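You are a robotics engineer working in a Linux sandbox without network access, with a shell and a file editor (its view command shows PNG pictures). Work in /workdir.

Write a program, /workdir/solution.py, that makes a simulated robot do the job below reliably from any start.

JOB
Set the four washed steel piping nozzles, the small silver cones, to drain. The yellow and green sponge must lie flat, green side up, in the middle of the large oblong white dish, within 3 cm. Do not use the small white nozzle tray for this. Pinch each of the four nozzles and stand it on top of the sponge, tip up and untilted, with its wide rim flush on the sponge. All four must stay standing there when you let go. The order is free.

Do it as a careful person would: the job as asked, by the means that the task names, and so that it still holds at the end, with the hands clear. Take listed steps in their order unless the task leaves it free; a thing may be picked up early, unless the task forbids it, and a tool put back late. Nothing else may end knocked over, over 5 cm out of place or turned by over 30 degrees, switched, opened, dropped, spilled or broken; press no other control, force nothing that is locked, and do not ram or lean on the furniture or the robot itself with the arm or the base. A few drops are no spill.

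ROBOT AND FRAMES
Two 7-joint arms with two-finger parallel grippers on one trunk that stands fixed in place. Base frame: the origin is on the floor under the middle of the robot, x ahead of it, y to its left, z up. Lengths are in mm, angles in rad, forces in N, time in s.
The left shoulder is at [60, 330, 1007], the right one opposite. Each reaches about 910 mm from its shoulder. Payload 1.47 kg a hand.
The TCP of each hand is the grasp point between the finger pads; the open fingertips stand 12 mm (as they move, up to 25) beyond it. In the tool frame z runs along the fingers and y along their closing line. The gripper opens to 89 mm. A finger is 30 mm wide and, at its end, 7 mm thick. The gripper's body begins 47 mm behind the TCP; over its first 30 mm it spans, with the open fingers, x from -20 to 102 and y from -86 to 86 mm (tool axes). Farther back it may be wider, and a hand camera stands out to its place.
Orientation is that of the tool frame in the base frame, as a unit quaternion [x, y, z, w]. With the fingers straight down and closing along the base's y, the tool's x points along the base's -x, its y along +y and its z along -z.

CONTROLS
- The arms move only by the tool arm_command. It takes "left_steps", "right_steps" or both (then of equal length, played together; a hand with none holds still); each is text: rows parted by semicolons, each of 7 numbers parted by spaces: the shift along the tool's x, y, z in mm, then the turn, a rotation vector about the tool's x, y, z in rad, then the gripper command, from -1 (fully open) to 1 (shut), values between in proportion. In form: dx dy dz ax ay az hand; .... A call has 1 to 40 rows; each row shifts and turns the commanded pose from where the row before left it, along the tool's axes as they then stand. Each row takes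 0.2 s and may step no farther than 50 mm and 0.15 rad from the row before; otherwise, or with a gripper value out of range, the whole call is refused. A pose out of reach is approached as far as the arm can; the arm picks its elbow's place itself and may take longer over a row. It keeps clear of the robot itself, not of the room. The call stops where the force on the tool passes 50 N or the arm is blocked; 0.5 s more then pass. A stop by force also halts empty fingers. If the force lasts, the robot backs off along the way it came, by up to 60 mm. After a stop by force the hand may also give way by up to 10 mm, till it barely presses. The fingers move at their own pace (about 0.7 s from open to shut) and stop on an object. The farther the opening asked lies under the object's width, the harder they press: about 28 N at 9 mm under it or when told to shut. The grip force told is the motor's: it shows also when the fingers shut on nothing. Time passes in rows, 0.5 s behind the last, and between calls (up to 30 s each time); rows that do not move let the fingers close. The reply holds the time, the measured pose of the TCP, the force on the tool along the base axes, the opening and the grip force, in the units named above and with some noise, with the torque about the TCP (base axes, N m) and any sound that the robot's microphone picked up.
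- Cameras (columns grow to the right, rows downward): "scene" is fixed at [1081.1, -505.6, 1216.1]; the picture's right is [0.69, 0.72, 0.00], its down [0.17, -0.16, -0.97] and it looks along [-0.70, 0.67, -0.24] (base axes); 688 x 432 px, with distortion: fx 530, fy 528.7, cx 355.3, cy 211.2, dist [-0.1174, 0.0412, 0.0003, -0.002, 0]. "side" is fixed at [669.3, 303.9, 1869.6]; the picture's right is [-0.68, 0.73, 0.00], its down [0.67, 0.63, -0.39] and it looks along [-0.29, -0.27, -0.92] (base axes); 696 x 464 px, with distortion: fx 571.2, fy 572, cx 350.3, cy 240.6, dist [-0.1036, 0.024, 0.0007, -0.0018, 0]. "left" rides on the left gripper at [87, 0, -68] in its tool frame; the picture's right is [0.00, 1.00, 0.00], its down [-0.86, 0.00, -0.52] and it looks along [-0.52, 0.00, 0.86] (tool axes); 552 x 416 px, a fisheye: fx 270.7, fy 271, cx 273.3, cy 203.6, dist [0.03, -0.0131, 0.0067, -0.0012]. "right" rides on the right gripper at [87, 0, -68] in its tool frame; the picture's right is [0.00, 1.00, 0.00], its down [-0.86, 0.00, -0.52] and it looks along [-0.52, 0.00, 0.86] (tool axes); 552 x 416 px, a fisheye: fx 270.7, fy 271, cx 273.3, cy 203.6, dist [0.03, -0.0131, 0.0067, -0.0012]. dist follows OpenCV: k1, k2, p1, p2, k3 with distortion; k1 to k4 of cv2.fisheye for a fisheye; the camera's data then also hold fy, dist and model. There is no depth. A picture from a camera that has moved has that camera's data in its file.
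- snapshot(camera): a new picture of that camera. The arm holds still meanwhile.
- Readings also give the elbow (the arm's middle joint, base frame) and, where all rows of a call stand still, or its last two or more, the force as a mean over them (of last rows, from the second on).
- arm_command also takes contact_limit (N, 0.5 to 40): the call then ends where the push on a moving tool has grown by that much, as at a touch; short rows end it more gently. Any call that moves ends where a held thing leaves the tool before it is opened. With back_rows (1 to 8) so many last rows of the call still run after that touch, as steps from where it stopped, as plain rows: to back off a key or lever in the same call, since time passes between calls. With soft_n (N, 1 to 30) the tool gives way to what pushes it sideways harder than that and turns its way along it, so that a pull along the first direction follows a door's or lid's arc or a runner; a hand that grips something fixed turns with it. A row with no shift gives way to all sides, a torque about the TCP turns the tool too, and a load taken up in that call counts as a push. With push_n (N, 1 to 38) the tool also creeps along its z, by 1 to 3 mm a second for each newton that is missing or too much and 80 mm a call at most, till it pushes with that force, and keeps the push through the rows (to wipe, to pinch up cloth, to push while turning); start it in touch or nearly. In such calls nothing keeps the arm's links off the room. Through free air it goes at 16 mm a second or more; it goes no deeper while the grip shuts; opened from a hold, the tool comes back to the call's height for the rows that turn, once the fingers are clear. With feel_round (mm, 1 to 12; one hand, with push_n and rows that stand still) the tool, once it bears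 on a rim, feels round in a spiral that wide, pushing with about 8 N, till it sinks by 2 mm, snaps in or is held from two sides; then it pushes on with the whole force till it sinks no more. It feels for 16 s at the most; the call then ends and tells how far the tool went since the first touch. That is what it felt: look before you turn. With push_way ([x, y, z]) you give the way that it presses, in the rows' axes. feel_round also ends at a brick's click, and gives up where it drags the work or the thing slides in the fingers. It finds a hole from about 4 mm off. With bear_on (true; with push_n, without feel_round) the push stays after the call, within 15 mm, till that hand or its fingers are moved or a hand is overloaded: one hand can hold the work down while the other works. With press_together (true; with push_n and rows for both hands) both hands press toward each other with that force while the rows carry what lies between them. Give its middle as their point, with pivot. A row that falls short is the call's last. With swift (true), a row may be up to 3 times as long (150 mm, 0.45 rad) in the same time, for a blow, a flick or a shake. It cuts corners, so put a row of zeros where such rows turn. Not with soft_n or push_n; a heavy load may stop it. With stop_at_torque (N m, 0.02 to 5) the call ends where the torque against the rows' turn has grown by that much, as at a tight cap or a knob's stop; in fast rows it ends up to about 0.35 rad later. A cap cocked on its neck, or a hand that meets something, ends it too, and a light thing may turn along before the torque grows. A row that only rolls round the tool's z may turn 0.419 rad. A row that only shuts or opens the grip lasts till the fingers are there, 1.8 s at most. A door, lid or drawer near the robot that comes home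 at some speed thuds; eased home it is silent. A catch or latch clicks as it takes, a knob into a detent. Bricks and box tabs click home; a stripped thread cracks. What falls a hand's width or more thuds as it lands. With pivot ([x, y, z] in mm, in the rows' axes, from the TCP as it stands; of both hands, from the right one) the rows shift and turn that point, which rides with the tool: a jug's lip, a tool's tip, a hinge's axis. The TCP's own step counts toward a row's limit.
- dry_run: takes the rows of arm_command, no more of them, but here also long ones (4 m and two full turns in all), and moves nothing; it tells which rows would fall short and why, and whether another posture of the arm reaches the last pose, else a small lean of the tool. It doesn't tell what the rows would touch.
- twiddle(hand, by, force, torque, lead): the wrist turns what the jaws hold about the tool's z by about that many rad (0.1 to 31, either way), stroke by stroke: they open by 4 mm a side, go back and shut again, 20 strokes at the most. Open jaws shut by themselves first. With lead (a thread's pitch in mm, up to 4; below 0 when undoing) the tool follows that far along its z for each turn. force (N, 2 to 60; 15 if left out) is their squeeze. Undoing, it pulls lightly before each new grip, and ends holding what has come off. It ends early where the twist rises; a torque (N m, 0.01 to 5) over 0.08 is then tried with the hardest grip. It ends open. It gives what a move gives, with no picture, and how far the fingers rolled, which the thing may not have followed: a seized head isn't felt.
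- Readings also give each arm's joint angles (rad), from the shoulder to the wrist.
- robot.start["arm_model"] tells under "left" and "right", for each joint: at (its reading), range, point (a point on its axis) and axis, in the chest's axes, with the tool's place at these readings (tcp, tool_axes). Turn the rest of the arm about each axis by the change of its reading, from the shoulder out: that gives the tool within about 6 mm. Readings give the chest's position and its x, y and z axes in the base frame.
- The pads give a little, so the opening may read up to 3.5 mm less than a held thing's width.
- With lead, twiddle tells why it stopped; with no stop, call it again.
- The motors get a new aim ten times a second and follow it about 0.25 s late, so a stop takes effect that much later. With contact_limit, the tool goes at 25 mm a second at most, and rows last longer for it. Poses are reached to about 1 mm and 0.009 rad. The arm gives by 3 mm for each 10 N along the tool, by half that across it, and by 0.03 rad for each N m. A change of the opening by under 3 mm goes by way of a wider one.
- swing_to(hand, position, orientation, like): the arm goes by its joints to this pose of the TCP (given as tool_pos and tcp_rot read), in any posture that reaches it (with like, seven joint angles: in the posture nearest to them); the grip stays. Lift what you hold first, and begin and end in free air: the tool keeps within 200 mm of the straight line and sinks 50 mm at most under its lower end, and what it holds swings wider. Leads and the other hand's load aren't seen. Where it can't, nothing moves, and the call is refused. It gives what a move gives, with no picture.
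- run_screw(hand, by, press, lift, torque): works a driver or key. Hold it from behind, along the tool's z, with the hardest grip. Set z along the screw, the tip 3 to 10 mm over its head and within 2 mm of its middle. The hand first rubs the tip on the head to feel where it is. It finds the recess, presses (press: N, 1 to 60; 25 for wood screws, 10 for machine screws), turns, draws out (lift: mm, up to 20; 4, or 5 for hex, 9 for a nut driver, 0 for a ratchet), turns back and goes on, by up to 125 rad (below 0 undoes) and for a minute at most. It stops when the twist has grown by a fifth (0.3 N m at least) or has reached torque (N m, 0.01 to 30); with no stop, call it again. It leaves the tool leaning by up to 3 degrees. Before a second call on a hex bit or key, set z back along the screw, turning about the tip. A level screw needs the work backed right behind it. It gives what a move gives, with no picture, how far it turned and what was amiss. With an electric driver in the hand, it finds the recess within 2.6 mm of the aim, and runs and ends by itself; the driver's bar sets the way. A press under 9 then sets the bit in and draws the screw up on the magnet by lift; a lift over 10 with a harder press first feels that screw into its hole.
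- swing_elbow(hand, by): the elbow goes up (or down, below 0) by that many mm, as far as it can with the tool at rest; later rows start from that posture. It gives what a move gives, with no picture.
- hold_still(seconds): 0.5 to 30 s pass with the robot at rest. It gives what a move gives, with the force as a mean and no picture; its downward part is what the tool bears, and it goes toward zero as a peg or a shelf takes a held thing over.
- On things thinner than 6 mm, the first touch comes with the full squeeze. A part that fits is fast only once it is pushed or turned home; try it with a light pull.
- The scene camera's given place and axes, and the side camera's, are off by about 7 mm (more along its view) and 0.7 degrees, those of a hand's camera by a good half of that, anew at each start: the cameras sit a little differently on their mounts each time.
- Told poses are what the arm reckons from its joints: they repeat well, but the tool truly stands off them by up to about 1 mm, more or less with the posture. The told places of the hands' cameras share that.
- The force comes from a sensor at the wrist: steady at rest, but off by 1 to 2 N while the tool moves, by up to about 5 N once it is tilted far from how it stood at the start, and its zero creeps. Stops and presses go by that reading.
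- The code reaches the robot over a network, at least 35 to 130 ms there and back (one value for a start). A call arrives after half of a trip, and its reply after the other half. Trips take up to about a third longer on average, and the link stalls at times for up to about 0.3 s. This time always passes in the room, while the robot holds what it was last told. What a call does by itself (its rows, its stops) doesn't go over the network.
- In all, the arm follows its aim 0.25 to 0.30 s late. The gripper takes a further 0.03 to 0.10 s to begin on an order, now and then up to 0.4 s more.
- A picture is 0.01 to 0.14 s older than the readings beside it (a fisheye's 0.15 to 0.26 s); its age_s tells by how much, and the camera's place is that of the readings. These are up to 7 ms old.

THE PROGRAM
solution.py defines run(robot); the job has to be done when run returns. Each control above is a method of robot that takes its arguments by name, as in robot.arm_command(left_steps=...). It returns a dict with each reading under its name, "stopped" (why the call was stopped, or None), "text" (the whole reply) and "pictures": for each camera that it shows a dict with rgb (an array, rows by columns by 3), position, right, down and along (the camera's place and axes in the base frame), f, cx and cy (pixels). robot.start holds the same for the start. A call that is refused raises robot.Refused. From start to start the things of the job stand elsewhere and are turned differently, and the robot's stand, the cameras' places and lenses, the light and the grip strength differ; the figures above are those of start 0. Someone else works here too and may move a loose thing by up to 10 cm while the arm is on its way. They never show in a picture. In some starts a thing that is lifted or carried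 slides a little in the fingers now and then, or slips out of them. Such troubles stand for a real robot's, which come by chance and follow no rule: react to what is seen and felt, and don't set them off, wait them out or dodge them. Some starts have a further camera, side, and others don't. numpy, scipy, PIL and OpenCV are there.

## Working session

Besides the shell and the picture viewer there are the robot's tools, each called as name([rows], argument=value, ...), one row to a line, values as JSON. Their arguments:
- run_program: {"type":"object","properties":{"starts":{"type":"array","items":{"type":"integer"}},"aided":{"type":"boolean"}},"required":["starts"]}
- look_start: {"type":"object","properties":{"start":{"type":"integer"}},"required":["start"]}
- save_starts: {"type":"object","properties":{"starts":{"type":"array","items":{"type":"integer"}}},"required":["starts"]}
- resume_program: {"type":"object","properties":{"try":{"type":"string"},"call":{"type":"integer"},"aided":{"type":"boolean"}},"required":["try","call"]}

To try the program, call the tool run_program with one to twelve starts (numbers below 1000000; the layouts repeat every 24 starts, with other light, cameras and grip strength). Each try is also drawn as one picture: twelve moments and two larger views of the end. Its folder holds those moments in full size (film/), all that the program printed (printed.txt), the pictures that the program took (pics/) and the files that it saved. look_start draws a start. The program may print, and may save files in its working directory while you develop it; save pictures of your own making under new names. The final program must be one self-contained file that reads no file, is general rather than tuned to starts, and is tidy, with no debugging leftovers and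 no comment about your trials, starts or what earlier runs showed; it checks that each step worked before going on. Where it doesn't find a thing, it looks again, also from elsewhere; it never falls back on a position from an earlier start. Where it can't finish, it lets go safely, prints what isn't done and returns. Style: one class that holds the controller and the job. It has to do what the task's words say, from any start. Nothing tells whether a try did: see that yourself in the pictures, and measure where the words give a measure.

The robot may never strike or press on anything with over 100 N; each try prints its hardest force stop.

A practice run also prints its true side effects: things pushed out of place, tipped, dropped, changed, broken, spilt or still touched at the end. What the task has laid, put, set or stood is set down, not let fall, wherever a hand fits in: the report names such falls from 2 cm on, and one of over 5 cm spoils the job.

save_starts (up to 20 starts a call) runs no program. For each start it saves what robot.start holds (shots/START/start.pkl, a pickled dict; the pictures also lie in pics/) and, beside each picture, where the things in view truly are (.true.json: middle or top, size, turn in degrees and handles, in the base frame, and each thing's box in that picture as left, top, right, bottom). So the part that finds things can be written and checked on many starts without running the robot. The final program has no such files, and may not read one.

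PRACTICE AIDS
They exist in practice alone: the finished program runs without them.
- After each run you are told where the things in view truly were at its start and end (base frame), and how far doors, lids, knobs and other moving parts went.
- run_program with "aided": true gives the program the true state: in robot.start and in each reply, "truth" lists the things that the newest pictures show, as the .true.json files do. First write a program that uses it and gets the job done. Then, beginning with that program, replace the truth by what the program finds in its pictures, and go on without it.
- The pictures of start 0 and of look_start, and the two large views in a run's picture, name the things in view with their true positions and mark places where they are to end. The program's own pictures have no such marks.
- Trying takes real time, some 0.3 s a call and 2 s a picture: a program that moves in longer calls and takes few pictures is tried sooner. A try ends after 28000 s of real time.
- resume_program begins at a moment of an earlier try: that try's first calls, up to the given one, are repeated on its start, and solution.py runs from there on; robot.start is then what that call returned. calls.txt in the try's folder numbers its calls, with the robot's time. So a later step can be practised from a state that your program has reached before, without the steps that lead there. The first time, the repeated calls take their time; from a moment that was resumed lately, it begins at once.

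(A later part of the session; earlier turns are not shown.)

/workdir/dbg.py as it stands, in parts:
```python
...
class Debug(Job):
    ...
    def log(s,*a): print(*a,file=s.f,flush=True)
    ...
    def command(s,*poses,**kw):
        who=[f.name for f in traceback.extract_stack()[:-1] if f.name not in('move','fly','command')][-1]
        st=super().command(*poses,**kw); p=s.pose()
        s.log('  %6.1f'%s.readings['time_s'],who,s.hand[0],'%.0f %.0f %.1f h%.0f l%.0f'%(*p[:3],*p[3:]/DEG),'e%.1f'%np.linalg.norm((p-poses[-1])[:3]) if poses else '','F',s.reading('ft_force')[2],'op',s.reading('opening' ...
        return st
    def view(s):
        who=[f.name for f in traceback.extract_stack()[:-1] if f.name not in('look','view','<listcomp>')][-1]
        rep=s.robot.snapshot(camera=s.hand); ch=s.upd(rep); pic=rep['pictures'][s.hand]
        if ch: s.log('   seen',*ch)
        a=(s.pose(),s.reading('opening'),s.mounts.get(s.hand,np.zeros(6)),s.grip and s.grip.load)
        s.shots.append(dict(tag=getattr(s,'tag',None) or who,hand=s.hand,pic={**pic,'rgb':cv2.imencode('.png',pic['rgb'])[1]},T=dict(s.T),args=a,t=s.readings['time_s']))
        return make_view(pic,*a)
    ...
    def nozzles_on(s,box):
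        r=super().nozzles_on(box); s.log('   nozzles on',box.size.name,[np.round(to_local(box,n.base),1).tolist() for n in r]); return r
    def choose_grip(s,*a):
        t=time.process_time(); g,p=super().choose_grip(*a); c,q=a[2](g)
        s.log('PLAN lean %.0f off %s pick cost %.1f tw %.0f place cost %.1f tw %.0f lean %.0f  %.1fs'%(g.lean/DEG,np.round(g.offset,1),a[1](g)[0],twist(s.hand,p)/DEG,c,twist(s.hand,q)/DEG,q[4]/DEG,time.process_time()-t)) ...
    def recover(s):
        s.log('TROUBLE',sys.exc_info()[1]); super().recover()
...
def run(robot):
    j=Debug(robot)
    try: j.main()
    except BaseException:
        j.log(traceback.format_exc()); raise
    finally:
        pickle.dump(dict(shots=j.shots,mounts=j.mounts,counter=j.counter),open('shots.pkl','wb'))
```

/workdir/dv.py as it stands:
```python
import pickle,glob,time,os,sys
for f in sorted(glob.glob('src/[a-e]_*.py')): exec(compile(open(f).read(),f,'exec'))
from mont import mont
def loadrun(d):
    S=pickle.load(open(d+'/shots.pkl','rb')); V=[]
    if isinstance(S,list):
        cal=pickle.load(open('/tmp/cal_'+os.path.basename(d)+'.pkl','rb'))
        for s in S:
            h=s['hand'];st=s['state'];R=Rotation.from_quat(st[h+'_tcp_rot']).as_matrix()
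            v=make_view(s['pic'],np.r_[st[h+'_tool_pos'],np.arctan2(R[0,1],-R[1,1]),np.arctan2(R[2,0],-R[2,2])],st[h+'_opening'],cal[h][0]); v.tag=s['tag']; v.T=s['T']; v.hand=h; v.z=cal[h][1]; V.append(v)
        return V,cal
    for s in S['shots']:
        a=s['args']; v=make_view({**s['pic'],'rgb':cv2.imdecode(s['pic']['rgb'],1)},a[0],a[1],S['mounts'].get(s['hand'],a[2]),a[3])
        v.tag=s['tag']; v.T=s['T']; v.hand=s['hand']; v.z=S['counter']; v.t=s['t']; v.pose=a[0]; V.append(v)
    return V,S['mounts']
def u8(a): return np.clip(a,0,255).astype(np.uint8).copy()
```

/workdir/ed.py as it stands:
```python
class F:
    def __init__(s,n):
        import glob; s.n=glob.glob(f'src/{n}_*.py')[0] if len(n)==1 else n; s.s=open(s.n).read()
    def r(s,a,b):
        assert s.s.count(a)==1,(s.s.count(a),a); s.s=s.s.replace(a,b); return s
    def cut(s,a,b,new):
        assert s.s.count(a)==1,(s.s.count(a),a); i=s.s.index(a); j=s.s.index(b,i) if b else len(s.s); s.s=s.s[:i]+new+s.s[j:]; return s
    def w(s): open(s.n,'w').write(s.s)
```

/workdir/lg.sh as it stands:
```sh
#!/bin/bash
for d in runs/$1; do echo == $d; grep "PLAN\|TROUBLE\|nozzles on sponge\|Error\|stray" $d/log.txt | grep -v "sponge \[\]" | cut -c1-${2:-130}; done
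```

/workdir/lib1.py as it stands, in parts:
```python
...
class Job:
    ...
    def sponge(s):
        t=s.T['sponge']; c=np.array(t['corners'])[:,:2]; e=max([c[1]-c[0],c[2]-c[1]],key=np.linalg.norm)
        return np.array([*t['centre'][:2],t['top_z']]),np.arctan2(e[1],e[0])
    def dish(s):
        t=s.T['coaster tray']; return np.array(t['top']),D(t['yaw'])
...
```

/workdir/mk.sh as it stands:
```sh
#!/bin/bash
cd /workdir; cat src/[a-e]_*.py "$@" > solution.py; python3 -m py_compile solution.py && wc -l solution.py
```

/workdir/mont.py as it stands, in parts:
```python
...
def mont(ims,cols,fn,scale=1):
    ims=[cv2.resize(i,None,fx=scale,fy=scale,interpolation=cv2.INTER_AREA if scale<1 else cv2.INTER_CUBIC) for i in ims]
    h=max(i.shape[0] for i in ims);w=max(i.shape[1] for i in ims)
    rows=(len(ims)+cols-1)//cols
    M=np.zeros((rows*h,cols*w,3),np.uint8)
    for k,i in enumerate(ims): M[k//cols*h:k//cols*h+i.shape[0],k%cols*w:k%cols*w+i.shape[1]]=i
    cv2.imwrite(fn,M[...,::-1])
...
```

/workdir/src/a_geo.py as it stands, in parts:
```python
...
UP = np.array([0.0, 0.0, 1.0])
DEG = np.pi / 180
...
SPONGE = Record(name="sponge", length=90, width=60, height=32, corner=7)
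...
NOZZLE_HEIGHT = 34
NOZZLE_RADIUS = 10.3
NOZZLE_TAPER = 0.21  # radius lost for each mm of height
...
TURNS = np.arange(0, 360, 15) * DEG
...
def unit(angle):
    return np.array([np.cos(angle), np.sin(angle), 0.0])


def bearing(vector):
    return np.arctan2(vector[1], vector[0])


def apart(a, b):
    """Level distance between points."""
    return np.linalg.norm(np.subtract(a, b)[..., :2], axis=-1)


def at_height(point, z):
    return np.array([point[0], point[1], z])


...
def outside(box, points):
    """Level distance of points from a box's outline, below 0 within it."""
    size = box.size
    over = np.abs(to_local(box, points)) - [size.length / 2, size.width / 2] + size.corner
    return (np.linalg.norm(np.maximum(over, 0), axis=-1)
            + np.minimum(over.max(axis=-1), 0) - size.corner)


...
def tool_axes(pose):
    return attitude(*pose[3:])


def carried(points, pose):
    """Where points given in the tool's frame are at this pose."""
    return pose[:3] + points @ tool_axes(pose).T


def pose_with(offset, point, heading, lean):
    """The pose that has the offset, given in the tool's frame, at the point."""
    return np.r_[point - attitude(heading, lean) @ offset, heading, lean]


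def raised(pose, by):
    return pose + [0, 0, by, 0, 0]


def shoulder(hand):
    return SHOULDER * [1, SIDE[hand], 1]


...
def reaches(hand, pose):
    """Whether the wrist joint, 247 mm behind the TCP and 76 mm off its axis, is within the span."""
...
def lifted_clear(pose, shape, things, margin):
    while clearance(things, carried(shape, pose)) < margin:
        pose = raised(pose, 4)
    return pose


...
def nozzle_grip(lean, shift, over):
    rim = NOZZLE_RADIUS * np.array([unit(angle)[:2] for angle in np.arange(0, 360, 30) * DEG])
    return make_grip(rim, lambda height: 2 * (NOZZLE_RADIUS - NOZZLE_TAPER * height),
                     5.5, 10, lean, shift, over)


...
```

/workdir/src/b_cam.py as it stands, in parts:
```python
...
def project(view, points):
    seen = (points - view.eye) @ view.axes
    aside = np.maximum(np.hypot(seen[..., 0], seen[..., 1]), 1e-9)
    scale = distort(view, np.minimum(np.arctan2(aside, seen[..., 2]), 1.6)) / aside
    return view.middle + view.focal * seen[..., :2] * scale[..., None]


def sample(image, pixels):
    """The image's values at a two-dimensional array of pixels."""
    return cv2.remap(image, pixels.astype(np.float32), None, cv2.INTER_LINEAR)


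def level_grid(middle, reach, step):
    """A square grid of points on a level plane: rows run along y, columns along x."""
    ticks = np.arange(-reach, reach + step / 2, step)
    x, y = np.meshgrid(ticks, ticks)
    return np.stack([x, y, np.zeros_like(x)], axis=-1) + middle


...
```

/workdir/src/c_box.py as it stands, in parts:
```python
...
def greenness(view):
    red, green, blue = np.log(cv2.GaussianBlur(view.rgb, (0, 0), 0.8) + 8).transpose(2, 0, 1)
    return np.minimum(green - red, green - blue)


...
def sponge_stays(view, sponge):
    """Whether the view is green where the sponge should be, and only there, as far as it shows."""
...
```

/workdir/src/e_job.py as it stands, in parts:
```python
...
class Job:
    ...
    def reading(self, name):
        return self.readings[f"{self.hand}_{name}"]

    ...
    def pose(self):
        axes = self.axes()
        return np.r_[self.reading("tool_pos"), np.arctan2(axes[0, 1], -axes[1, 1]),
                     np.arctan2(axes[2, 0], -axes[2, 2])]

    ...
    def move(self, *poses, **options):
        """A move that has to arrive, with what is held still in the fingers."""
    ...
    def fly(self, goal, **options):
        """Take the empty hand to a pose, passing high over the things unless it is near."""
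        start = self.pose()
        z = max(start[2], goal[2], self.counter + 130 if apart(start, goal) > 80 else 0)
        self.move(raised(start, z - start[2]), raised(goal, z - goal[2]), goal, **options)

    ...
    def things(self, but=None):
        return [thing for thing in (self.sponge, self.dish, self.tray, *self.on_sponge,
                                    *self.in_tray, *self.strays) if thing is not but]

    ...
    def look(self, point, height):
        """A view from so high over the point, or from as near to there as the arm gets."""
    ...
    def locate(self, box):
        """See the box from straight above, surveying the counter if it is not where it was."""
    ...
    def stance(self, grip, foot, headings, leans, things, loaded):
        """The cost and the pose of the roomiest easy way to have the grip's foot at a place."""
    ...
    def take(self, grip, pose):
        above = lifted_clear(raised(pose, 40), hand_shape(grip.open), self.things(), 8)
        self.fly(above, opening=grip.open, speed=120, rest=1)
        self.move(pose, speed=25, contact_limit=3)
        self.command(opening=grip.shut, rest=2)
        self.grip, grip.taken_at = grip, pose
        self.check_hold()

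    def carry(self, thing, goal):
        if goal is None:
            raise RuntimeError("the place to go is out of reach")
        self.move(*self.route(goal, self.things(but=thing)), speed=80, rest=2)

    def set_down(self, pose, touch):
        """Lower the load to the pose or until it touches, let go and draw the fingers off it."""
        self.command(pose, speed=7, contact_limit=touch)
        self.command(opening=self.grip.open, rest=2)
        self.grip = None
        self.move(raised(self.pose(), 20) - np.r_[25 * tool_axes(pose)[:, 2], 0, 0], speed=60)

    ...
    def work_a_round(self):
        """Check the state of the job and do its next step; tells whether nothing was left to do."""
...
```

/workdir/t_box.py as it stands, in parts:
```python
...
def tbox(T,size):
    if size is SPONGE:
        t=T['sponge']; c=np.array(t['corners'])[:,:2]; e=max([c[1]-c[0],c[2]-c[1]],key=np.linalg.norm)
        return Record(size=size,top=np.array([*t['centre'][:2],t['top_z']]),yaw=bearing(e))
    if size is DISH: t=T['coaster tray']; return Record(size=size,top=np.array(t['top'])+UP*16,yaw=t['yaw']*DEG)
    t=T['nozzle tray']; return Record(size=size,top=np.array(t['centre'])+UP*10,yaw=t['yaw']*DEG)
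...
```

```bash
cd /workdir && ./lg.sh '013*'
```

```text
== runs/013_start12
PLAN lean 15 off [-5.8  0.  29.5] pick cost 1.7 tw 48 place cost 0.2 tw 5 lean 15  0.0s
PLAN lean 6 off [-4.6  0.  31.1] pick cost 6.0 tw -4 place cost 0.1 tw 3 lean 6  0.1s
   nozzles on sponge [[28.0, 13.3]]
PLAN lean 6 off [-0.7  0.  31.5] pick cost 0.1 tw -4 place cost 0.1 tw 4 lean 6  0.0s
TROUBLE the sponge is no longer where it was
   nozzles on sponge [[27.9, 13.3]]
PLAN lean 6 off [-0.7  0.  31.5] pick cost 0.1 tw -4 place cost 0.1 tw 4 lean 6  0.0s
TROUBLE the sponge is no longer where it was
   nozzles on sponge [[27.9, 13.2]]
PLAN lean 6 off [-0.7  0.  31.5] pick cost 0.2 tw -4 place cost 0.1 tw 4 lean 6  0.0s
TROUBLE the sponge is no longer where it was
   nozzles on sponge [[28.2, 13.1]]
PLAN lean 6 off [-0.7  0.  31.5] pick cost 0.2 tw -4 place cost 0.1 tw 4 lean 6  0.0s
TROUBLE the sponge is no longer where it was
   nozzles on sponge [[27.8, 13.3]]
PLAN lean 6 off [ 3.3  0.  31.9] pick cost 0.2 tw -4 place cost 0.1 tw 4 lean 6  0.0s
TROUBLE the sponge is no longer where it was
   nozzles on sponge [[27.9, 13.1]]
PLAN lean 6 off [-5.1  0.  35.1] pick cost 5.5 tw -19 place cost 0.1 tw 4 lean 6  0.1s
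TROUBLE the sponge is no longer where it was
== runs/013_start20
   nozzles on sponge [[-24.5, 27.6]]
PLAN lean 30 off [-12.4   0.   29.3] pick cost 1.1 tw 31 place cost 6.1 tw -5 lean 30  0.0s
PLAN lean 22 off [-8.9  0.  37.1] pick cost 7.6 tw -12 place cost 7.4 tw -6 lean 34  0.4s
   nozzles on sponge [[24.5, 14.1]]
PLAN lean 18 off [-4.2  0.  37.9] pick cost 0.1 tw 3 place cost 8.0 tw 11 lean 30  0.3s
TROUBLE the sponge is no longer where it was
   nozzles on sponge [[24.6, 14.3]]
PLAN lean 18 off [-4.2  0.  37.9] pick cost 0.4 tw 3 place cost 7.9 tw 11 lean 30  0.3s
TROUBLE the sponge is no longer where it was
   nozzles on sponge [[24.5, 14.3]]
PLAN lean 18 off [-4.2  0.  37.9] pick cost 0.4 tw -12 place cost 7.9 tw 11 lean 30  0.3s
TROUBLE the sponge is no longer where it was
   nozzles on sponge [[24.5, 14.3]]
PLAN lean 18 off [-4.2  0.  37.9] pick cost 0.4 tw -12 place cost 8.0 tw 11 lean 30  0.3s
TROUBLE the sponge is no longer where it was
   nozzles on sponge [[25.0, 14.4]]
PLAN lean 14 off [ 0.7  0.  38.2] pick cost 0.4 tw -12 place cost 10.9 tw -4 lean 26  0.3s
   nozzles on sponge [[24.5, 14.6], [9.7, -12.3]]
PLAN lean 14 off [-3.1  0.  37.2] pick cost 0.1 tw 4 place cost 8.0 tw -22 lean 26  0.2s
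TROUBLE the sponge is no longer where it was
    raise RuntimeError(f"the {self.hand} hand did not arrive: {stopped or 'out of reach'}")
RuntimeError: the left hand did not arrive: out of reach
```

```bash
cd /workdir && cat > v1.py <<'EOF'
from t_box import *
ims=[]
for d in ('runs/013_start12','runs/013_start20'):
    V,_=loadrun(d)
    for v in [v for v in V if v.tag=='stand_nozzle' and v.pose[2]>985 and apart(v.pose[:3],v.T['sponge']['centre'])<60][:3]:
        b=tbox(v.T,SPONGE); grid=level_grid(b.top,75,0.5); px=project(v,grid)
        green,gap=sample(greenness(v),px)>0.15,outside(b,grid); free=sample(v.free,px)>0.99
        im=u8(sample(v.rgb,px)*1.5); im[~free]//=2; im[np.where(green,gap>10,gap<-4)&free]=(255,0,0); ims.append(im)
mont(ims,6,'/tmp/m.png',0.9)
EOF
python3 v1.py; grep -n "" runs/013_start12/log.txt | grep -A9 "PLAN" | sed -n 23,32p | cut -c1-170;  grep -n "" runs/013_start20/log.txt | sed -n 10,24p | cut -c1-170
```

```text
61:PLAN lean 6 off [-0.7  0.  31.5] pick cost 0.1 tw -4 place cost 0.1 tw 4 lean 6  0.0s
62:   109.1 take l 513 -71 984.9 h-45 l6 e0.6 F 0.2 op 27.6 0.0 
63:   111.4 take l 514 -71 945.3 h-45 l6 e0.6 F 0.1 op 27.6 0.0 
64:   113.2 take l 514 -71 945.5 h-45 l6  F 0.3 op 17.7 13.9 
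65:   119.8 carry l 548 262 989.1 h-5 l6 e0.9 F 0.0 op 17.7 14.3  ('leaf noz', [549, 262, 975], 0)
66:TROUBLE the sponge is no longer where it was
67:   125.3 recover l 515 -71 1020.6 h-45 l6 e1.3 F 0.1 op 17.7 14.8  ('leaf noz', [516, -73, 1006], 0)
68:   132.5 recover l 516 -73 945.5 h-45 l6 e8.5 F 0.7 op 17.7 14.3 stopped in row 33 (left hand): the force ('leaf noz', [517, -74, 931], 0)
69:   133.8 recover l 516 -73 945.6 h-45 l6  F 0.1 op 27.9 0.0 
70:   134.9 recover l 516 -73 945.6 h-45 l6  F 0.1 op 27.9 0.0 
10:    28.8 look l 775 19 1037.8 h-23 l30 e0.9 F 0.1 op 88.9 0.0 
11:   notice #5 dish (array([808.2,   6.5, 930.3]), np.float64(-58.7)) 0.0s
12:    32.1 look l 446 52 1013.8 h-36 l30 e1.4 F 0.3 op 88.9 0.1 
13:    33.8 look l 408 56 1014.1 h-38 l30 e0.5 F -0.1 op 88.9 0.0 
14:   notice #7 sponge (array([458.6,  29. , 942.3]), np.float64(-5.9)) 0.0s
15:   nozzles on sponge [[-24.5, 27.6]]
16:    37.1 look l 620 -46 987.1 h-34 l30 e1.1 F 0.4 op 88.9 0.1 
17:    39.0 look l 577 -5 987.2 h-33 l30 e1.2 F -0.1 op 88.9 0.1 
18:   notice #9 nozzle tray (array([631.3, -47.1, 930.3]), np.float64(-44.9)) 0.0s
19:   nozzles on nozzle tray [[-15.0, 0.4], [44.7, -0.1], [14.7, -0.1], [-45.0, 0.1]]
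20:    42.1 look l 426 53 980.6 h-37 l30 e0.3 F 0.5 op 88.9 0.0 
21:   notice #10 sponge (array([458.4,  28.9, 942.3]), np.float64(-6.1)) 0.0s
22:PLAN lean 30 off [-12.4   0.   29.3] pick cost 1.1 tw 31 place cost 6.1 tw -5 lean 30  0.0s
23:    44.4 take l 455 29 982.0 h-6 l30 e0.8 F 0.0 op 79.9 0.0 
24:    46.9 take l 455 29 941.9 h-6 l30 e0.2 F 0.4 op 79.9 0.0 
```

View /tmp/m.png

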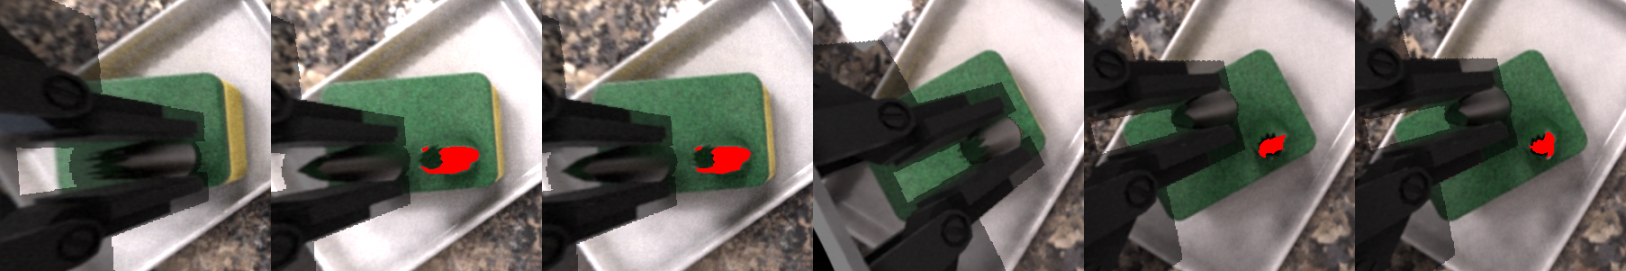

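```bash
cd /workdir && python3 - <<'EOF'
from ed import F
a=F('a')
a.r('''def hand_shape(opening):''','''def leaned_out(hand, pose):
    """The pose with as much more lean as it takes to reach it."""
    while not reaches(hand, pose) and pose[4] < 60 * DEG:
        pose = pose + [0, 0, 0, 0, 2 * DEG]
    return pose


def cone_points(nozzle):
    """Points on a nozzle's rim and around its tip."""
    across = unit(bearing(nozzle.axis) + np.pi / 2)
    ring = np.outer(np.cos(TURNS), across) + np.outer(np.sin(TURNS), np.cross(nozzle.axis, across))
    return np.vstack([nozzle.base + along * nozzle.axis + (NOZZLE_RADIUS - NOZZLE_TAPER * along) * ring
                      for along in (0, NOZZLE_HEIGHT)])


def hand_shape(opening):''').w()
b=F('b')
b.cut("    parts = [carried(","def distort",'''    view.free = free
    for part in parts:
        hide(view, carried(np.array(list(product(*part))), pose))
    if load is not None:
        hide(view, np.vstack([carried(load, raised(pose, by)) for by in (-8, NOZZLE_HEIGHT)]))
    return view


def hide(view, points, margin=1):
    """Mark what lies behind the points' hull, grown by so many pixels, as unseen."""
    hull = cv2.convexHull(project(view, points).astype(np.int32))
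    cv2.fillConvexPoly(view.free, hull, 0)
    cv2.polylines(view.free, [hull], True, 0, 2 * margin)


''').r("free = (off_axis < 1.05).astype(np.uint8)","view.free = (off_axis < 1.05).astype(np.float32)").r("    view.free = free\n","").w()
c=F('c')
c.r("def sponge_stays(view, sponge):","def sponge_stays(view, sponge, nozzles):").r("    grid = level_grid(sponge.top, 75, 2)","    for nozzle in nozzles:\n        hide(view, cone_points(nozzle), 8)\n    grid = level_grid(sponge.top, 75, 2)").w()
e=F('e')
e.r("sponge_stays(self.view(), self.sponge)","sponge_stays(self.view(), self.sponge, self.on_sponge)")
e.r("        self.move(raised(start, z - start[2]), raised(goal, z - goal[2]), goal, **options)","""        corners = [leaned_out(self.hand, raised(pose, z - pose[2])) for pose in (start, goal)
                   if z > pose[2] + 3]
        self.move(*corners, leaned_out(self.hand, goal), **options)""")
e.r("self.move(raised(start, np.clip(1220 - start[2], 0, 100)),\n                  np.array","self.command(raised(start, 20) - np.r_[80 * tool_axes(start)[:, 2], 0, 0],\n                     np.array")
e.r("        self.on_sponge = self.nozzles_on(self.sponge)\n","        seen = self.nozzles_on(self.sponge)\n        self.on_sponge = seen if outside(self.dish, self.sponge.top) < -SPONGE.width / 2 else []\n")
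e.w()
EOF
cat > x2.py <<'EOF'
def scatter(s,rng):
    s.work_a_round(); s.work_a_round(); s.locate(s.sponge)
    kinds=[('granite',0),('granite',1),(rng.choice(['dish','tray','sponge']),1),(rng.choice(['granite','dish']),rng.integers(2))]
    for where,lie in kinds:
        s.in_tray=s.nozzles_on(s.tray)
        if not s.in_tray: break
        n=min(s.in_tray,key=lambda n:apart(n.base,shoulder(s.hand)))
        others=s.things(but=n)
        grips=[(lean+0.8*over,nozzle_grip(lean*DEG,sh,over)) for lean in range(6,50,4) for sh in (0,4,-4) for over in (9,19)]
        for _ in range(3000):
            p=s.tray.top+(s.dish.top-s.tray.top)*rng.uniform(0,1)+np.r_[rng.uniform(-90,90,2),0]
            d,t,g=outside(s.dish,p),outside(s.tray,p),outside(s.sponge,p)
            ok={'granite':d>18 and t>18 and (p-s.tray.top)@unit(45*DEG)>10 and (p-s.tray.top)@unit(-45*DEG)<20,'dish':d<-18 and g>18,'tray':t<-20,'sponge':g<-22}[where]
            if ok and apart(p,shoulder(s.hand))<(680 if where=='granite' else 760) and all(apart(p,o.base)>38 for o in others if hasattr(o,'axis')): break
        else: continue
        p=at_height(p,{'granite':s.counter,'sponge':s.sponge.top[2]}.get(where,s.counter+4))
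        placing=lambda g:s.stance(g,p+UP*14*lie,TURNS,[g.lean],others,False)
        try:
            s.take(*s.choose_grip(grips,lambda g:s.stance(g,n.base,s.tray.yaw+TURNS,[g.lean],others,False),placing))
            goal=placing(s.grip)[1]; s.carry(n,goal); s.in_tray=[m for m in s.in_tray if m is not n]
            if lie:
                goal=lifted_clear(pose_with(s.grip.offset,p+UP*18,goal[3]+rng.uniform(-.7,.7),goal[4]+48*DEG),hand_shape(34),others,3)
                s.move(raised(s.pose(),15),raised(goal,35),goal); s.command(opening=34,rest=2); s.grip=None; s.move(raised(goal,60))
            else: s.set_down(raised(goal,1),0.8)
            s.strays.append(Record(base=p,axis=UP))
        except RuntimeError: s.recover()
def main(s):
    rng=np.random.default_rng(int(abs(s.readings['left_tool_pos'][0])*10))
    scatter(s,rng); s.look((s.tray.top+s.dish.top)/2,300)
    for i,n in enumerate(s.strays):
        c=at_height(n.base,s.counter)+np.r_[rng.uniform(-35,35,2),0]; s.tag='search%d'%i
        for a in (0,1,2,3): s.look(c+45*unit(a*np.pi/2),185)
Debug.main=main
EOF
./mk.sh dbg.py x2.py
```

```text
950 solution.py
```

run_program(starts=[12,5,7,8], aided=true)

```text
start 12: the program crashed; ended at 87 s after 45 calls; force stops 0; side effects: none; picture: runs/014_start12/film.png
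truly, at the start (base frame, mm): sponge middle [371.0, 179.0, 926.0]; coaster tray top [557.0, 247.0, 914.0], turned 145.0 degrees; star nozzle middle [556.0, -115.0, 931.0], turned 135.0 degrees; round nozzle middle [535.0, -94.0, 931.0], turned 135.0 degrees; leaf nozzle middle [514.0, -73.0, 931.0], turned 135.0 degrees; fluted nozzle middle [493.0, -52.0, 931.0], turned 135.0 degrees; nozzle tray middle [525.0, -83.0, 920.0], turned 135.0 degrees; white dish middle [557.0, 247.0, 920.0], turned 145.0 degrees
truly, at the end (base frame, mm): sponge middle [558.0, 247.0, 930.0]; coaster tray top [557.0, 247.0, 914.0], turned 145.0 degrees; star nozzle middle [557.0, -115.0, 931.0], turned 135.0 degrees; round nozzle middle [535.0, -94.0, 931.0], turned 135.0 degrees; leaf nozzle middle [514.0, -73.0, 931.0], turned 135.0 degrees; fluted nozzle middle [597.0, -30.0, 927.0], turned 150.0 degrees; nozzle tray middle [525.0, -83.0, 920.0], turned 135.0 degrees; tumbler middle [785.0, 148.0, 956.0], turned 135.0 degrees; top kitchen unit drawer middle [612.0, 132.0, 788.0], slid to 0.0 (shut 0.0, open 475.0); white dish middle [557.0, 247.0, 920.0], turned 145.0 degrees; second kitchen unit drawer middle [612.0, 132.0, 643.0], slid to 0.0 (shut 0.0, open 475.0)
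truly, parts that move: top kitchen unit drawer slides from 0 (shut) to 475 (open) mm: 0 at the start, 0 to 0 on the way, 0 at the end; second kitchen unit drawer slides from 0 (shut) to 475 (open) mm: 0 at the start, 0 to 0 on the way, 0 at the end
Traceback (most recent call last):
  File "solution.py", line 913, in run
    try: j.main()
         ~~~~~~^^
  File "solution.py", line 946, in main
    scatter(s,rng); s.look((s.tray.top+s.dish.top)/2,300)
    ~~~~~~~^^^^^^^
  File "solution.py", line 922, in scatter
    s.in_tray=s.nozzles_on(s.tray)
              ~~~~~~~~~~~~^^^^^^^^
  File "solution.py", line 904, in nozzles_on
    r=super().nozzles_on(box); s.log('   nozzles on',box.size.name,[np.round(to_local(box,n.base),1).tolist() for n in r]); return r
  File "solution.py", line 662, in nozzles_on
    views = [self.look(half, tips + 140) for half in halves]
             ~~~~~~~~~^^^^^^^^^^^^^^^^^^
  File "solution.py", line 618, in look
    self.fly(next(pose for pose in poses if reaches(self.hand, pose)), opening=OPEN, rest=2)
    ~~~~~~~~^^^^^^^^^^^^^^^^^^^^^^^^^^^^^^^^^^^^^^^^^^^^^^^^^^^^^^^^^^^^^^^^^^^^^^^^^^^^^^^^
  File "solution.py", line 569, in fly
    self.move(*corners, leaned_out(self.hand, goal), **options)
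    ~~~~~~~~~^^^^^^^^^^^^^^^^^^^^^^^^^^^^^^^^^^^^^^^^^^^^^^^^^^
  File "solution.py", line 556, in move
    raise RuntimeError(f"the {self.hand} hand did not arrive: {stopped or 'out of reach'}")
RuntimeError: the left hand did not arrive: out of reach

start 5: the program crashed; ended at 118 s after 72 calls; force stops 0; side effects: none; picture: runs/014_start5/film.png
truly, at the start (base frame, mm): sponge middle [327.0, 33.0, 926.0]; coaster tray top [649.0, 239.0, 914.0], turned 15.0 degrees; star nozzle middle [624.0, -118.0, 931.0], turned 135.0 degrees; round nozzle middle [603.0, -97.0, 931.0], turned 135.0 degrees; leaf nozzle middle [582.0, -76.0, 931.0], turned 135.0 degrees; fluted nozzle middle [561.0, -54.0, 931.0], turned 135.0 degrees; nozzle tray middle [593.0, -86.0, 920.0], turned 135.0 degrees; white dish middle [649.0, 239.0, 920.0], turned 15.0 degrees
truly, at the end (base frame, mm): sponge middle [647.0, 238.0, 930.0]; coaster tray top [649.0, 239.0, 914.0], turned 15.0 degrees; star nozzle middle [624.0, -118.0, 931.0], turned 135.0 degrees; round nozzle middle [603.0, -97.0, 931.0], turned 135.0 degrees; leaf nozzle middle [583.0, -74.0, 931.0], turned 135.0 degrees; fluted nozzle middle [533.0, 24.0, 927.0], turned 150.0 degrees; nozzle tray middle [592.0, -86.0, 920.0], turned 135.0 degrees; top kitchen unit drawer middle [577.0, 26.0, 788.0], slid to 0.0 (shut 0.0, open 475.0); white dish middle [649.0, 239.0, 920.0], turned 15.0 degrees; tumbler middle [853.0, 146.0, 956.0], turned 135.0 degrees; second kitchen unit drawer middle [577.0, 26.0, 643.0], slid to 0.0 (shut 0.0, open 475.0)
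truly, parts that move: top kitchen unit drawer slides from 0 (shut) to 475 (open) mm: 0 at the start, 0 to 0 on the way, 0 at the end; second kitchen unit drawer slides from 0 (shut) to 475 (open) mm: 0 at the start, 0 to 0 on the way, 0 at the end
Traceback (most recent call last):
  File "solution.py", line 913, in run
    try: j.main()
         ~~~~~~^^
  File "solution.py", line 946, in main
    scatter(s,rng); s.look((s.tray.top+s.dish.top)/2,300)
                    ~~~~~~^^^^^^^^^^^^^^^^^^^^^^^^^^^^^^^
  File "solution.py", line 618, in look
    self.fly(next(pose for pose in poses if reaches(self.hand, pose)), opening=OPEN, rest=2)
    ~~~~~~~~^^^^^^^^^^^^^^^^^^^^^^^^^^^^^^^^^^^^^^^^^^^^^^^^^^^^^^^^^^^^^^^^^^^^^^^^^^^^^^^^
  File "solution.py", line 569, in fly
    self.move(*corners, leaned_out(self.hand, goal), **options)
    ~~~~~~~~~^^^^^^^^^^^^^^^^^^^^^^^^^^^^^^^^^^^^^^^^^^^^^^^^^^
  File "solution.py", line 556, in move
    raise RuntimeError(f"the {self.hand} hand did not arrive: {stopped or 'out of reach'}")
RuntimeError: the left hand did not arrive: out of reach

start 7: the program ran to its end; ended at 173 s after 111 calls; force stops 0; side effects: nozzle star tipped; nozzle round tipped; nozzle leaf tipped; picture: runs/014_start7/film.png
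truly, at the start (base frame, mm): sponge middle [464.0, 130.0, 926.0]; coaster tray top [644.0, 200.0, 914.0], turned 40.0 degrees; star nozzle middle [608.0, -134.0, 931.0], turned 135.0 degrees; round nozzle middle [587.0, -113.0, 931.0], turned 135.0 degrees; leaf nozzle middle [566.0, -92.0, 931.0], turned 135.0 degrees; fluted nozzle middle [544.0, -71.0, 931.0], turned 135.0 degrees; nozzle tray middle [576.0, -103.0, 920.0], turned 135.0 degrees; white dish middle [644.0, 200.0, 920.0], turned 40.0 degrees
truly, at the end (base frame, mm): sponge middle [645.0, 197.0, 930.0]; coaster tray top [644.0, 200.0, 914.0], turned 40.0 degrees; star nozzle middle [522.0, 116.0, 917.0], turned -48.0 degrees; round nozzle middle [631.0, 196.0, 952.0], turned 48.0 degrees; leaf nozzle middle [555.0, 24.0, 917.0], turned -77.0 degrees; fluted nozzle middle [625.0, 38.0, 927.0], turned 150.0 degrees; white dish middle [644.0, 200.0, 920.0], turned 40.0 degrees; nozzle tray middle [576.0, -103.0, 920.0], turned 135.0 degrees; top kitchen unit drawer middle [647.0, 96.0, 788.0], slid to 0.0 (shut 0.0, open 475.0); tumbler middle [837.0, 129.0, 956.0], turned 135.0 degrees; second kitchen unit drawer middle [647.0, 96.0, 643.0], slid to 0.0 (shut 0.0, open 475.0)
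truly, parts that move: top kitchen unit drawer slides from 0 (shut) to 475 (open) mm: 0 at the start, 0 to 0 on the way, 0 at the end; second kitchen unit drawer slides from 0 (shut) to 475 (open) mm: 0 at the start, 0 to 0 on the way, 0 at the end

start 8: the program ran to its end; ended at 155 s after 93 calls; force stops 0; side effects: nozzle leaf tipped; picture: runs/014_start8/film.png
truly, at the start (base frame, mm): sponge middle [421.0, 218.0, 926.0]; coaster tray top [660.0, 118.0, 914.0], turned -55.0 degrees; star nozzle middle [626.0, -45.0, 931.0], turned 135.0 degrees; round nozzle middle [605.0, -24.0, 931.0], turned 135.0 degrees; leaf nozzle middle [584.0, -3.0, 931.0], turned 135.0 degrees; fluted nozzle middle [563.0, 18.0, 931.0], turned 135.0 degrees; nozzle tray middle [595.0, -13.0, 920.0], turned 135.0 degrees; white dish middle [660.0, 118.0, 920.0], turned -55.0 degrees
truly, at the end (base frame, mm): sponge middle [660.0, 117.0, 930.0]; coaster tray top [660.0, 118.0, 914.0], turned -55.0 degrees; star nozzle middle [627.0, -45.0, 931.0], turned 135.0 degrees; round nozzle middle [534.0, 62.0, 927.0], turned 135.0 degrees; leaf nozzle middle [641.0, 185.0, 921.0], turned 40.0 degrees; fluted nozzle middle [557.0, 95.0, 927.0], turned 120.0 degrees; nozzle tray middle [595.0, -13.0, 920.0], turned 135.0 degrees; white dish middle [660.0, 118.0, 920.0], turned -55.0 degrees; top kitchen unit drawer middle [577.0, 96.0, 788.0], slid to 0.0 (shut 0.0, open 475.0); second kitchen unit drawer middle [577.0, 96.0, 643.0], slid to 0.0 (shut 0.0, open 475.0); tumbler middle [855.0, 218.0, 956.0], turned 135.0 degrees
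truly, parts that move: top kitchen unit drawer slides from 0 (shut) to 475 (open) mm: 0 at the start, 0 to 0 on the way, 0 at the end; second kitchen unit drawer slides from 0 (shut) to 475 (open) mm: 0 at the start, 0 to 0 on the way, 0 at the end
```

```bash
cd /workdir && sed -i 's/j.log(traceback.format_exc()); raise/j.log(traceback.format_exc()); print("CRASH")/' dbg.py; for s in 12 5; do grep -B4 Traceback runs/014_start$s/log.txt | cut -c1-150; done; grep TROUBLE runs/014*/log.txt
cat > v1.py <<'EOF'
from t_box import *
ims=[]
for d in ('runs/014_start7','runs/014_start8'):
    V,_=loadrun(d); T=V[-1].T
    for n,t in T.items():
        if not n.endswith('nozzle') or t['centre'][2]==931: continue
        c=np.array(t['centre']); tags={v.tag for v in V if v.tag.startswith('search')}
        tag=min(tags,key=lambda g:apart(np.mean([v.eye for v in V if v.tag==g],axis=0),c))
        for v in V:
            if v.tag==tag: ims.append(u8(sample(v.rgb,project(v,level_grid(at_height(c,910),42,0.4)))))
mont(ims,8,'/tmp/m.png',1)
EOF
python3 v1.py
```

```text
    82.5 set_down l 598 -30 946.0 h-30 l6 e1.1 F 0.3 op 16.7 17.7 stopped in row 23 (left hand): the force ('fluted n', [597, -30, 927], 0)
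    83.7 set_down l 598 -30 946.0 h-30 l6  F 0.0 op 26.0 0.1 
    85.2 set_down l 596 -29 990.9 h-30 l6 e0.1 F 0.2 op 26.0 0.2 
    86.8 look l 596 -28 1035.3 h-30 l6 e105.4 F 0.1 op 88.7 0.0 
Traceback (most recent call last):
Traceback (most recent call last):
runs/014_start5/log.txt:TROUBLE the left hand did not arrive: out of reach
runs/014_start5/log.txt:TROUBLE the left hand did not arrive: out of reach
runs/014_start5/log.txt:TROUBLE the left hand did not arrive: out of reach
runs/014_start8/log.txt:TROUBLE nothing is between the fingers
runs/014_start8/log.txt:TROUBLE nothing is between the fingers
```

View /tmp/m.png

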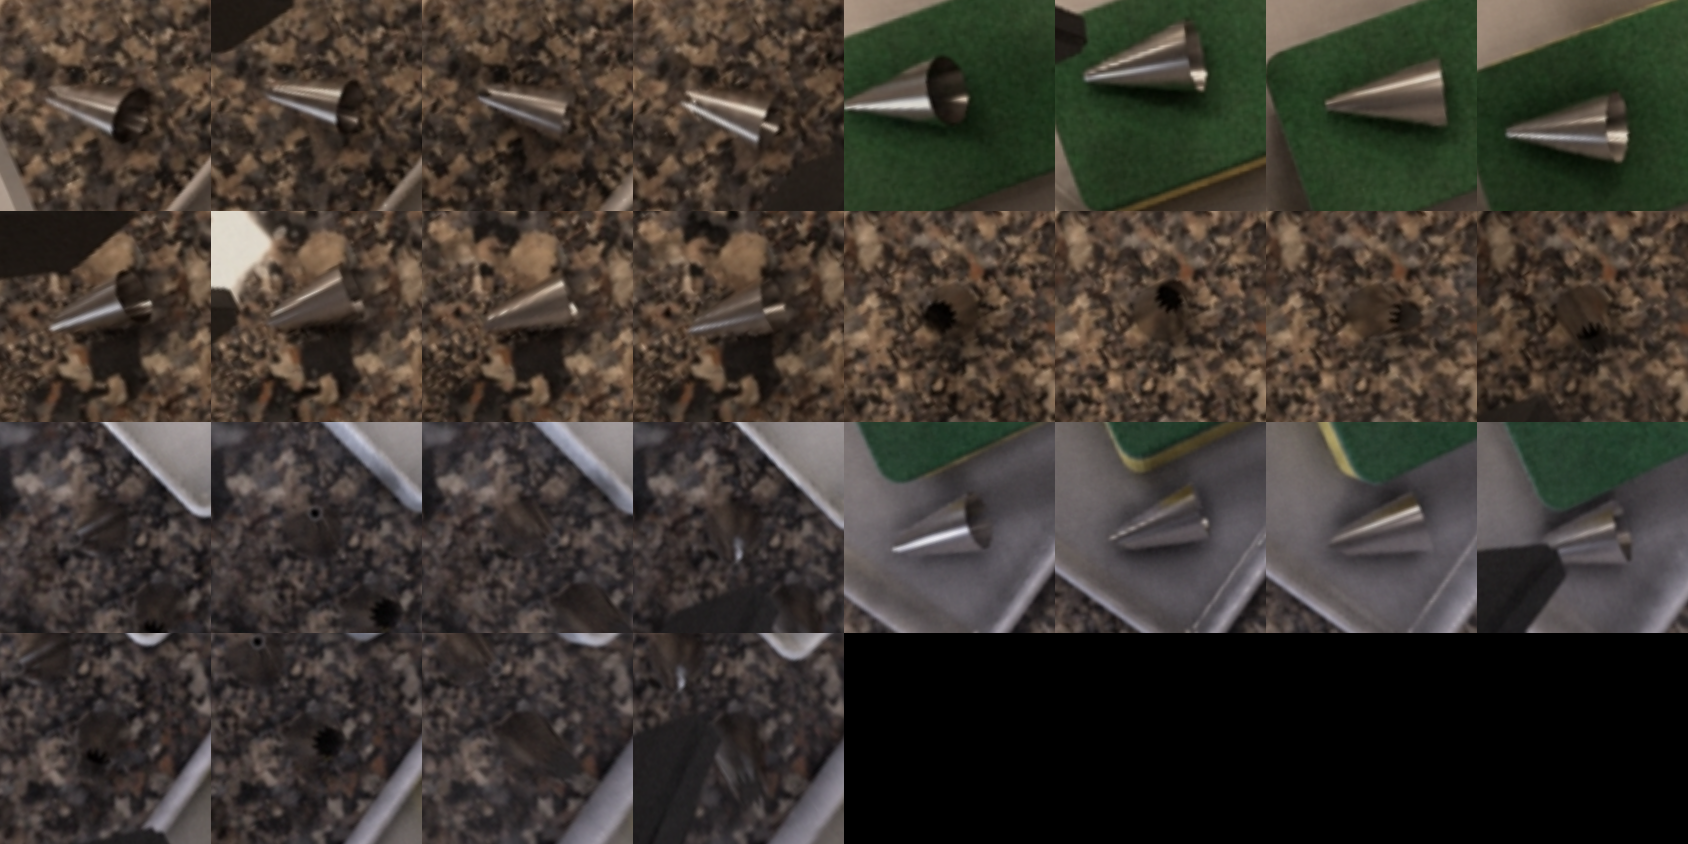

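```bash
cd /workdir && python3 - <<'EOF'
from ed import F
g=F('dbg.py')
g.r("        return st\n","        if poses and not st and np.linalg.norm((p-poses[-1])[:3])>5: s.log('SHORT',np.round(poses[0],2),np.round(poses[-1],2),repr(s.readings['text'][:300]),s.reading('joint angles'),s.reading('elbow'))\n        return st\n").w()
EOF
cat > x1.py <<'EOF'
def main(s):
    s.hand='left'; s.opening=26; s.counter=910; s.log(s.reading('joint angles'),s.reading('elbow'))
    try: s.fly(np.array([517,-77,986.8,-42*DEG,30*DEG]),opening=89,rest=2)
    except RuntimeError: s.log(s.readings['text'])
Debug.main=main
EOF
./mk.sh dbg.py x1.py; tail -3 runs/014_start12/calls.txt;  grep -B3 -m2 TROUBLE runs/014_start5/log.txt | cut -c1-150
```

```text
923 solution.py
43 83.7 s arm_command
44 85.2 s arm_command
45 86.8 s arm_command
   nozzles on nozzle tray [[-14.9, 0.1], [44.5, -0.1], [14.6, 0.3]]
PLAN lean 6 off [-5.1  0.  35.1] pick cost 0.2 tw -7 place cost 1.5 tw -42 lean 6  0.0s
    90.1 take l 576 -74 990.1 h-45 l8 e5.7 F -0.3 op 26.8 0.0 
TROUBLE the left hand did not arrive: out of reach
--
   nozzles on nozzle tray [[-15.2, 0.0], [14.6, 0.3], [44.8, 0.2]]
PLAN lean 6 off [-5.1  0.  35.1] pick cost 0.2 tw -7 place cost 0.2 tw -6 lean 6  0.0s
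    97.7 take l 577 -73 990.3 h-44 l8 e5.6 F -0.2 op 26.4 0.0 
TROUBLE the left hand did not arrive: out of reach
```

resume_program(try="014_start12", call=44)

```text
start 12: the program ran to its end; ended at 87 s after 1 calls; force stops 0; side effects: none; picture: runs/015_start12/film.png
truly, at the start (base frame, mm): sponge middle [371.0, 179.0, 926.0]; coaster tray top [557.0, 247.0, 914.0], turned 145.0 degrees; star nozzle middle [556.0, -115.0, 931.0], turned 135.0 degrees; round nozzle middle [535.0, -94.0, 931.0], turned 135.0 degrees; leaf nozzle middle [514.0, -73.0, 931.0], turned 135.0 degrees; fluted nozzle middle [493.0, -52.0, 931.0], turned 135.0 degrees; nozzle tray middle [525.0, -83.0, 920.0], turned 135.0 degrees; white dish middle [557.0, 247.0, 920.0], turned 145.0 degrees
truly, at the end (base frame, mm): sponge middle [558.0, 247.0, 930.0]; coaster tray top [557.0, 247.0, 914.0], turned 145.0 degrees; star nozzle middle [557.0, -115.0, 931.0], turned 135.0 degrees; round nozzle middle [535.0, -94.0, 931.0], turned 135.0 degrees; leaf nozzle middle [514.0, -73.0, 931.0], turned 135.0 degrees; fluted nozzle middle [597.0, -30.0, 927.0], turned 150.0 degrees; nozzle tray middle [525.0, -83.0, 920.0], turned 135.0 degrees; tumbler middle [785.0, 148.0, 956.0], turned 135.0 degrees; top kitchen unit drawer middle [612.0, 132.0, 788.0], slid to 0.0 (shut 0.0, open 475.0); white dish middle [557.0, 247.0, 920.0], turned 145.0 degrees; second kitchen unit drawer middle [612.0, 132.0, 643.0], slid to 0.0 (shut 0.0, open 475.0)
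truly, parts that move: top kitchen unit drawer slides from 0 (shut) to 475 (open) mm: 0 at the start, 0 to 0 on the way, 0 at the end; second kitchen unit drawer slides from 0 (shut) to 475 (open) mm: 0 at the start, 0 to 0 on the way, 0 at the end
```

```bash
cd /workdir && cut -c1-600 $(ls -d runs/* | tail -1)/log.txt | grep -v "^right\|^chest\|^left_"
```

```text
[3.046, -0.834, -1.955, 1.246, -0.805, 1.424, 0.461] [293.9, 304.1, 1188.9]
    86.8 main l 596 -28 1035.0 h-30 l6 e104.6 F 0.2 op 88.7 0.0 
SHORT [ 5.954e+02 -2.900e+01  1.040e+03 -5.200e-01  1.100e-01] [ 5.170e+02 -7.700e+01  9.868e+02 -7.300e-01  5.200e-01] 'time_s: 86.8\nleft_tool_pos: [596.0, -28.2, 1035.0]\nleft_tcp_rot: [0.965, -0.257, 0.054, 0.014]\nleft_ft_force: [-0.3, -0.1, 0.2]\nleft_ft_torque: [0.02, -0.05, 0.01]\nleft_opening: 88.7\nleft_gripper_force: 0.0\nleft_joint angles: [3.056, -1.045, -1.555, 1.084, -1.162, 1.726, 0.529]\nleft_elbow: [317.0, 2' [3.056, -1.045, -1.555, 1.084, -1.162, 1.726, 0.529] [317.0, 299.0, 1155.0]
time_s: 86.8
left hand out of reach, approached as far as the arm can: row 2 (row 2: joint 1 at its end (1 is at the shoulder); short by 5.0 mm and 0.0 rad)
left joints allow a turn about the tool's z of: [3.491, -2.443]
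```

```bash
cd /workdir && python3 - <<'EOF'
import re
for d in ('005_start0','005_start6','005_start20'):
    print(d); out=[]
    for l in open(f'runs/{d}/log.txt'):
        m=re.findall(r'\[([^\[\]]*)\]',l)
        j=[x for x in m if x.count(',')==6]
        if j:
            q=[float(x) for x in j[0].split(',')]; tag=l.split()[0]
            if tag=='survey' or not out or out[-1][0]!=tag: out.append((tag,q))
    print(' | '.join('%s %.1f %.1f %.1f'%(t[:8],*q[:3]) for t,q in out[:24]))
EOF
```

```text
005_start0
park 0.7 -0.2 -0.1 | survey 0.8 0.0 -0.5 | survey 0.9 0.0 -0.3 | survey 0.9 0.2 -0.5 | survey 1.3 -0.5 -0.7 | survey 1.2 0.0 -0.5 | lookdish 0.9 0.4 -0.6 | looksp 0.7 -0.9 -0.4 | hoversp 0.5 -0.3 -0.2 | sponge 0.5 -0.3 -0.2 | lookdish 0.6 0.4 -0.2 | looktray 0.7 0.1 -0.0 | hovern 0.8 0.1 -0.0 | fluted 0.7 0.1 -0.0 | lookdish 0.6 0.4 -0.2 | looktray 0.8 0.1 -0.1 | hovern 0.8 0.1 -0.1 | leaf 0.8 0.2 -0.1 | lookdish 0.6 0.4 -0.2 | looktray 0.8 0.1 -0.1 | hovern 0.8 0.4 -0.1 | round 0.8 0.4 -0.1 | lookdish 0.6 0.4 -0.2 | looktray 0.8 0.1 -0.1
005_start6
park 1.1 -0.5 -0.4 | survey 0.8 0.0 -0.5 | survey 1.0 0.0 -0.4 | survey 1.0 0.3 -0.6 | survey 1.3 -0.5 -0.7 | survey 1.3 0.0 -0.6 | lookdish 0.7 0.5 -0.7 | looksp 1.2 0.0 -0.5 | hoversp 0.8 0.5 -0.4 | sponge 0.8 0.5 -0.4 | lookdish 0.8 0.6 -0.8 | looktray 1.0 0.6 -0.6 | hovern 1.1 0.5 -0.6 | fluted 1.1 0.6 -0.5 | lookdish 0.8 0.6 -0.8 | looktray 1.0 0.6 -0.6 | hovern 1.0 0.6 -0.5 | leaf 1.0 0.7 -0.5 | lookdish 0.7 0.6 -0.8 | looktray 1.0 0.6 -0.6 | hovern 1.0 0.6 -0.5 | leaf 1.0 0.7 -0.5 | lookdish 0.7 0.6 -0.8 | looktray 1.0 0.6 -0.5
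005_start20
park 1.2 -0.4 -0.5 | survey 0.7 0.0 -0.4 | survey 0.8 0.0 -0.2 | survey 0.8 0.2 -0.3 | survey 1.2 -0.5 -0.6 | survey 1.1 0.0 -0.4 | park 1.0 0.2 -0.4 | survey 0.9 0.0 -0.6 | survey 1.0 0.0 -0.4 | survey 1.0 0.3 -0.6 | survey 1.3 -0.5 -0.8 | survey 1.3 0.0 -0.6 | lookdish 0.6 0.9 -0.5 | looksp 1.2 -0.3 -0.5 | hoversp 1.0 -0.0 -0.1 | sponge 1.0 0.0 -0.1 | lookdish 0.4 0.8 0.0 | looktray 0.9 0.5 -0.3 | hovern 1.1 0.5 -0.4 | fluted 1.1 0.6 -0.4 | lookdish 0.3 0.8 0.2 | looktray 0.8 0.5 -0.1 | hovern 0.9 0.5 -0.2 | lookdish 0.3 0.8 0.2
```

```bash
cd /workdir && python3 - <<'EOF'
from ed import F
g=F('dbg.py')
g.r("(st or '')[:40],","'J%.1f,%.1f,%.1f'%tuple(s.reading('joint angles')[:3]),(st or '')[:40],").r("repr(s.readings['text'][:300])","[l for l in s.readings['text'].split('\\n') if 'reach' in l]").w()
EOF
cat > x1.py <<'EOF'
def main(s):
    s.work_a_round(); s.work_a_round()
    def rep(t): s.log(t,s.readings['time_s'],s.reading('joint angles'),s.reading('elbow'),s.pose().round(2))
    rep('now')
    s.readings=s.robot.swing_elbow(hand=s.hand,by=300); rep('elbow')
    s.look(s.tray.top,200); rep('tray')
    s.readings=s.robot.swing_elbow(hand=s.hand,by=300); rep('elbow')
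    s.move(np.array([480,100,1200,-0.5,0.3])); rep('high')
    s.readings=s.robot.swing_to(hand=s.hand,position=s.reading('tool_pos'),orientation=s.reading('tcp_rot'),like=[0.6,0,0,1.5,0,1.8,0]); rep('swing')
    s.look(s.tray.top,200); rep('tray')
Debug.main=main
EOF
./mk.sh dbg.py x1.py
```

```text
929 solution.py
```

run_program(starts=[5], aided=true)

```text
start 5: the program ran to its end; ended at 75 s after 39 calls; force stops 0; side effects: none; picture: runs/016_start5/film.png
truly, at the start (base frame, mm): sponge middle [327.0, 33.0, 926.0]; coaster tray top [649.0, 239.0, 914.0], turned 15.0 degrees; star nozzle middle [624.0, -118.0, 931.0], turned 135.0 degrees; round nozzle middle [603.0, -97.0, 931.0], turned 135.0 degrees; leaf nozzle middle [582.0, -76.0, 931.0], turned 135.0 degrees; fluted nozzle middle [561.0, -54.0, 931.0], turned 135.0 degrees; nozzle tray middle [593.0, -86.0, 920.0], turned 135.0 degrees; white dish middle [649.0, 239.0, 920.0], turned 15.0 degrees
truly, at the end (base frame, mm): sponge middle [647.0, 238.0, 930.0]; coaster tray top [649.0, 239.0, 914.0], turned 15.0 degrees; star nozzle middle [624.0, -118.0, 931.0], turned 135.0 degrees; round nozzle middle [603.0, -97.0, 931.0], turned 135.0 degrees; leaf nozzle middle [582.0, -76.0, 931.0], turned 135.0 degrees; fluted nozzle middle [561.0, -54.0, 931.0], turned 135.0 degrees; nozzle tray middle [593.0, -86.0, 920.0], turned 135.0 degrees; top kitchen unit drawer middle [577.0, 26.0, 788.0], slid to 0.0 (shut 0.0, open 475.0); white dish middle [649.0, 239.0, 920.0], turned 15.0 degrees; tumbler middle [853.0, 146.0, 956.0], turned 135.0 degrees; second kitchen unit drawer middle [577.0, 26.0, 643.0], slid to 0.0 (shut 0.0, open 475.0)
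truly, parts that move: top kitchen unit drawer slides from 0 (shut) to 475 (open) mm: 0 at the start, 0 to 0 on the way, 0 at the end; second kitchen unit drawer slides from 0 (shut) to 475 (open) mm: 0 at the start, 0 to 0 on the way, 0 at the end
```

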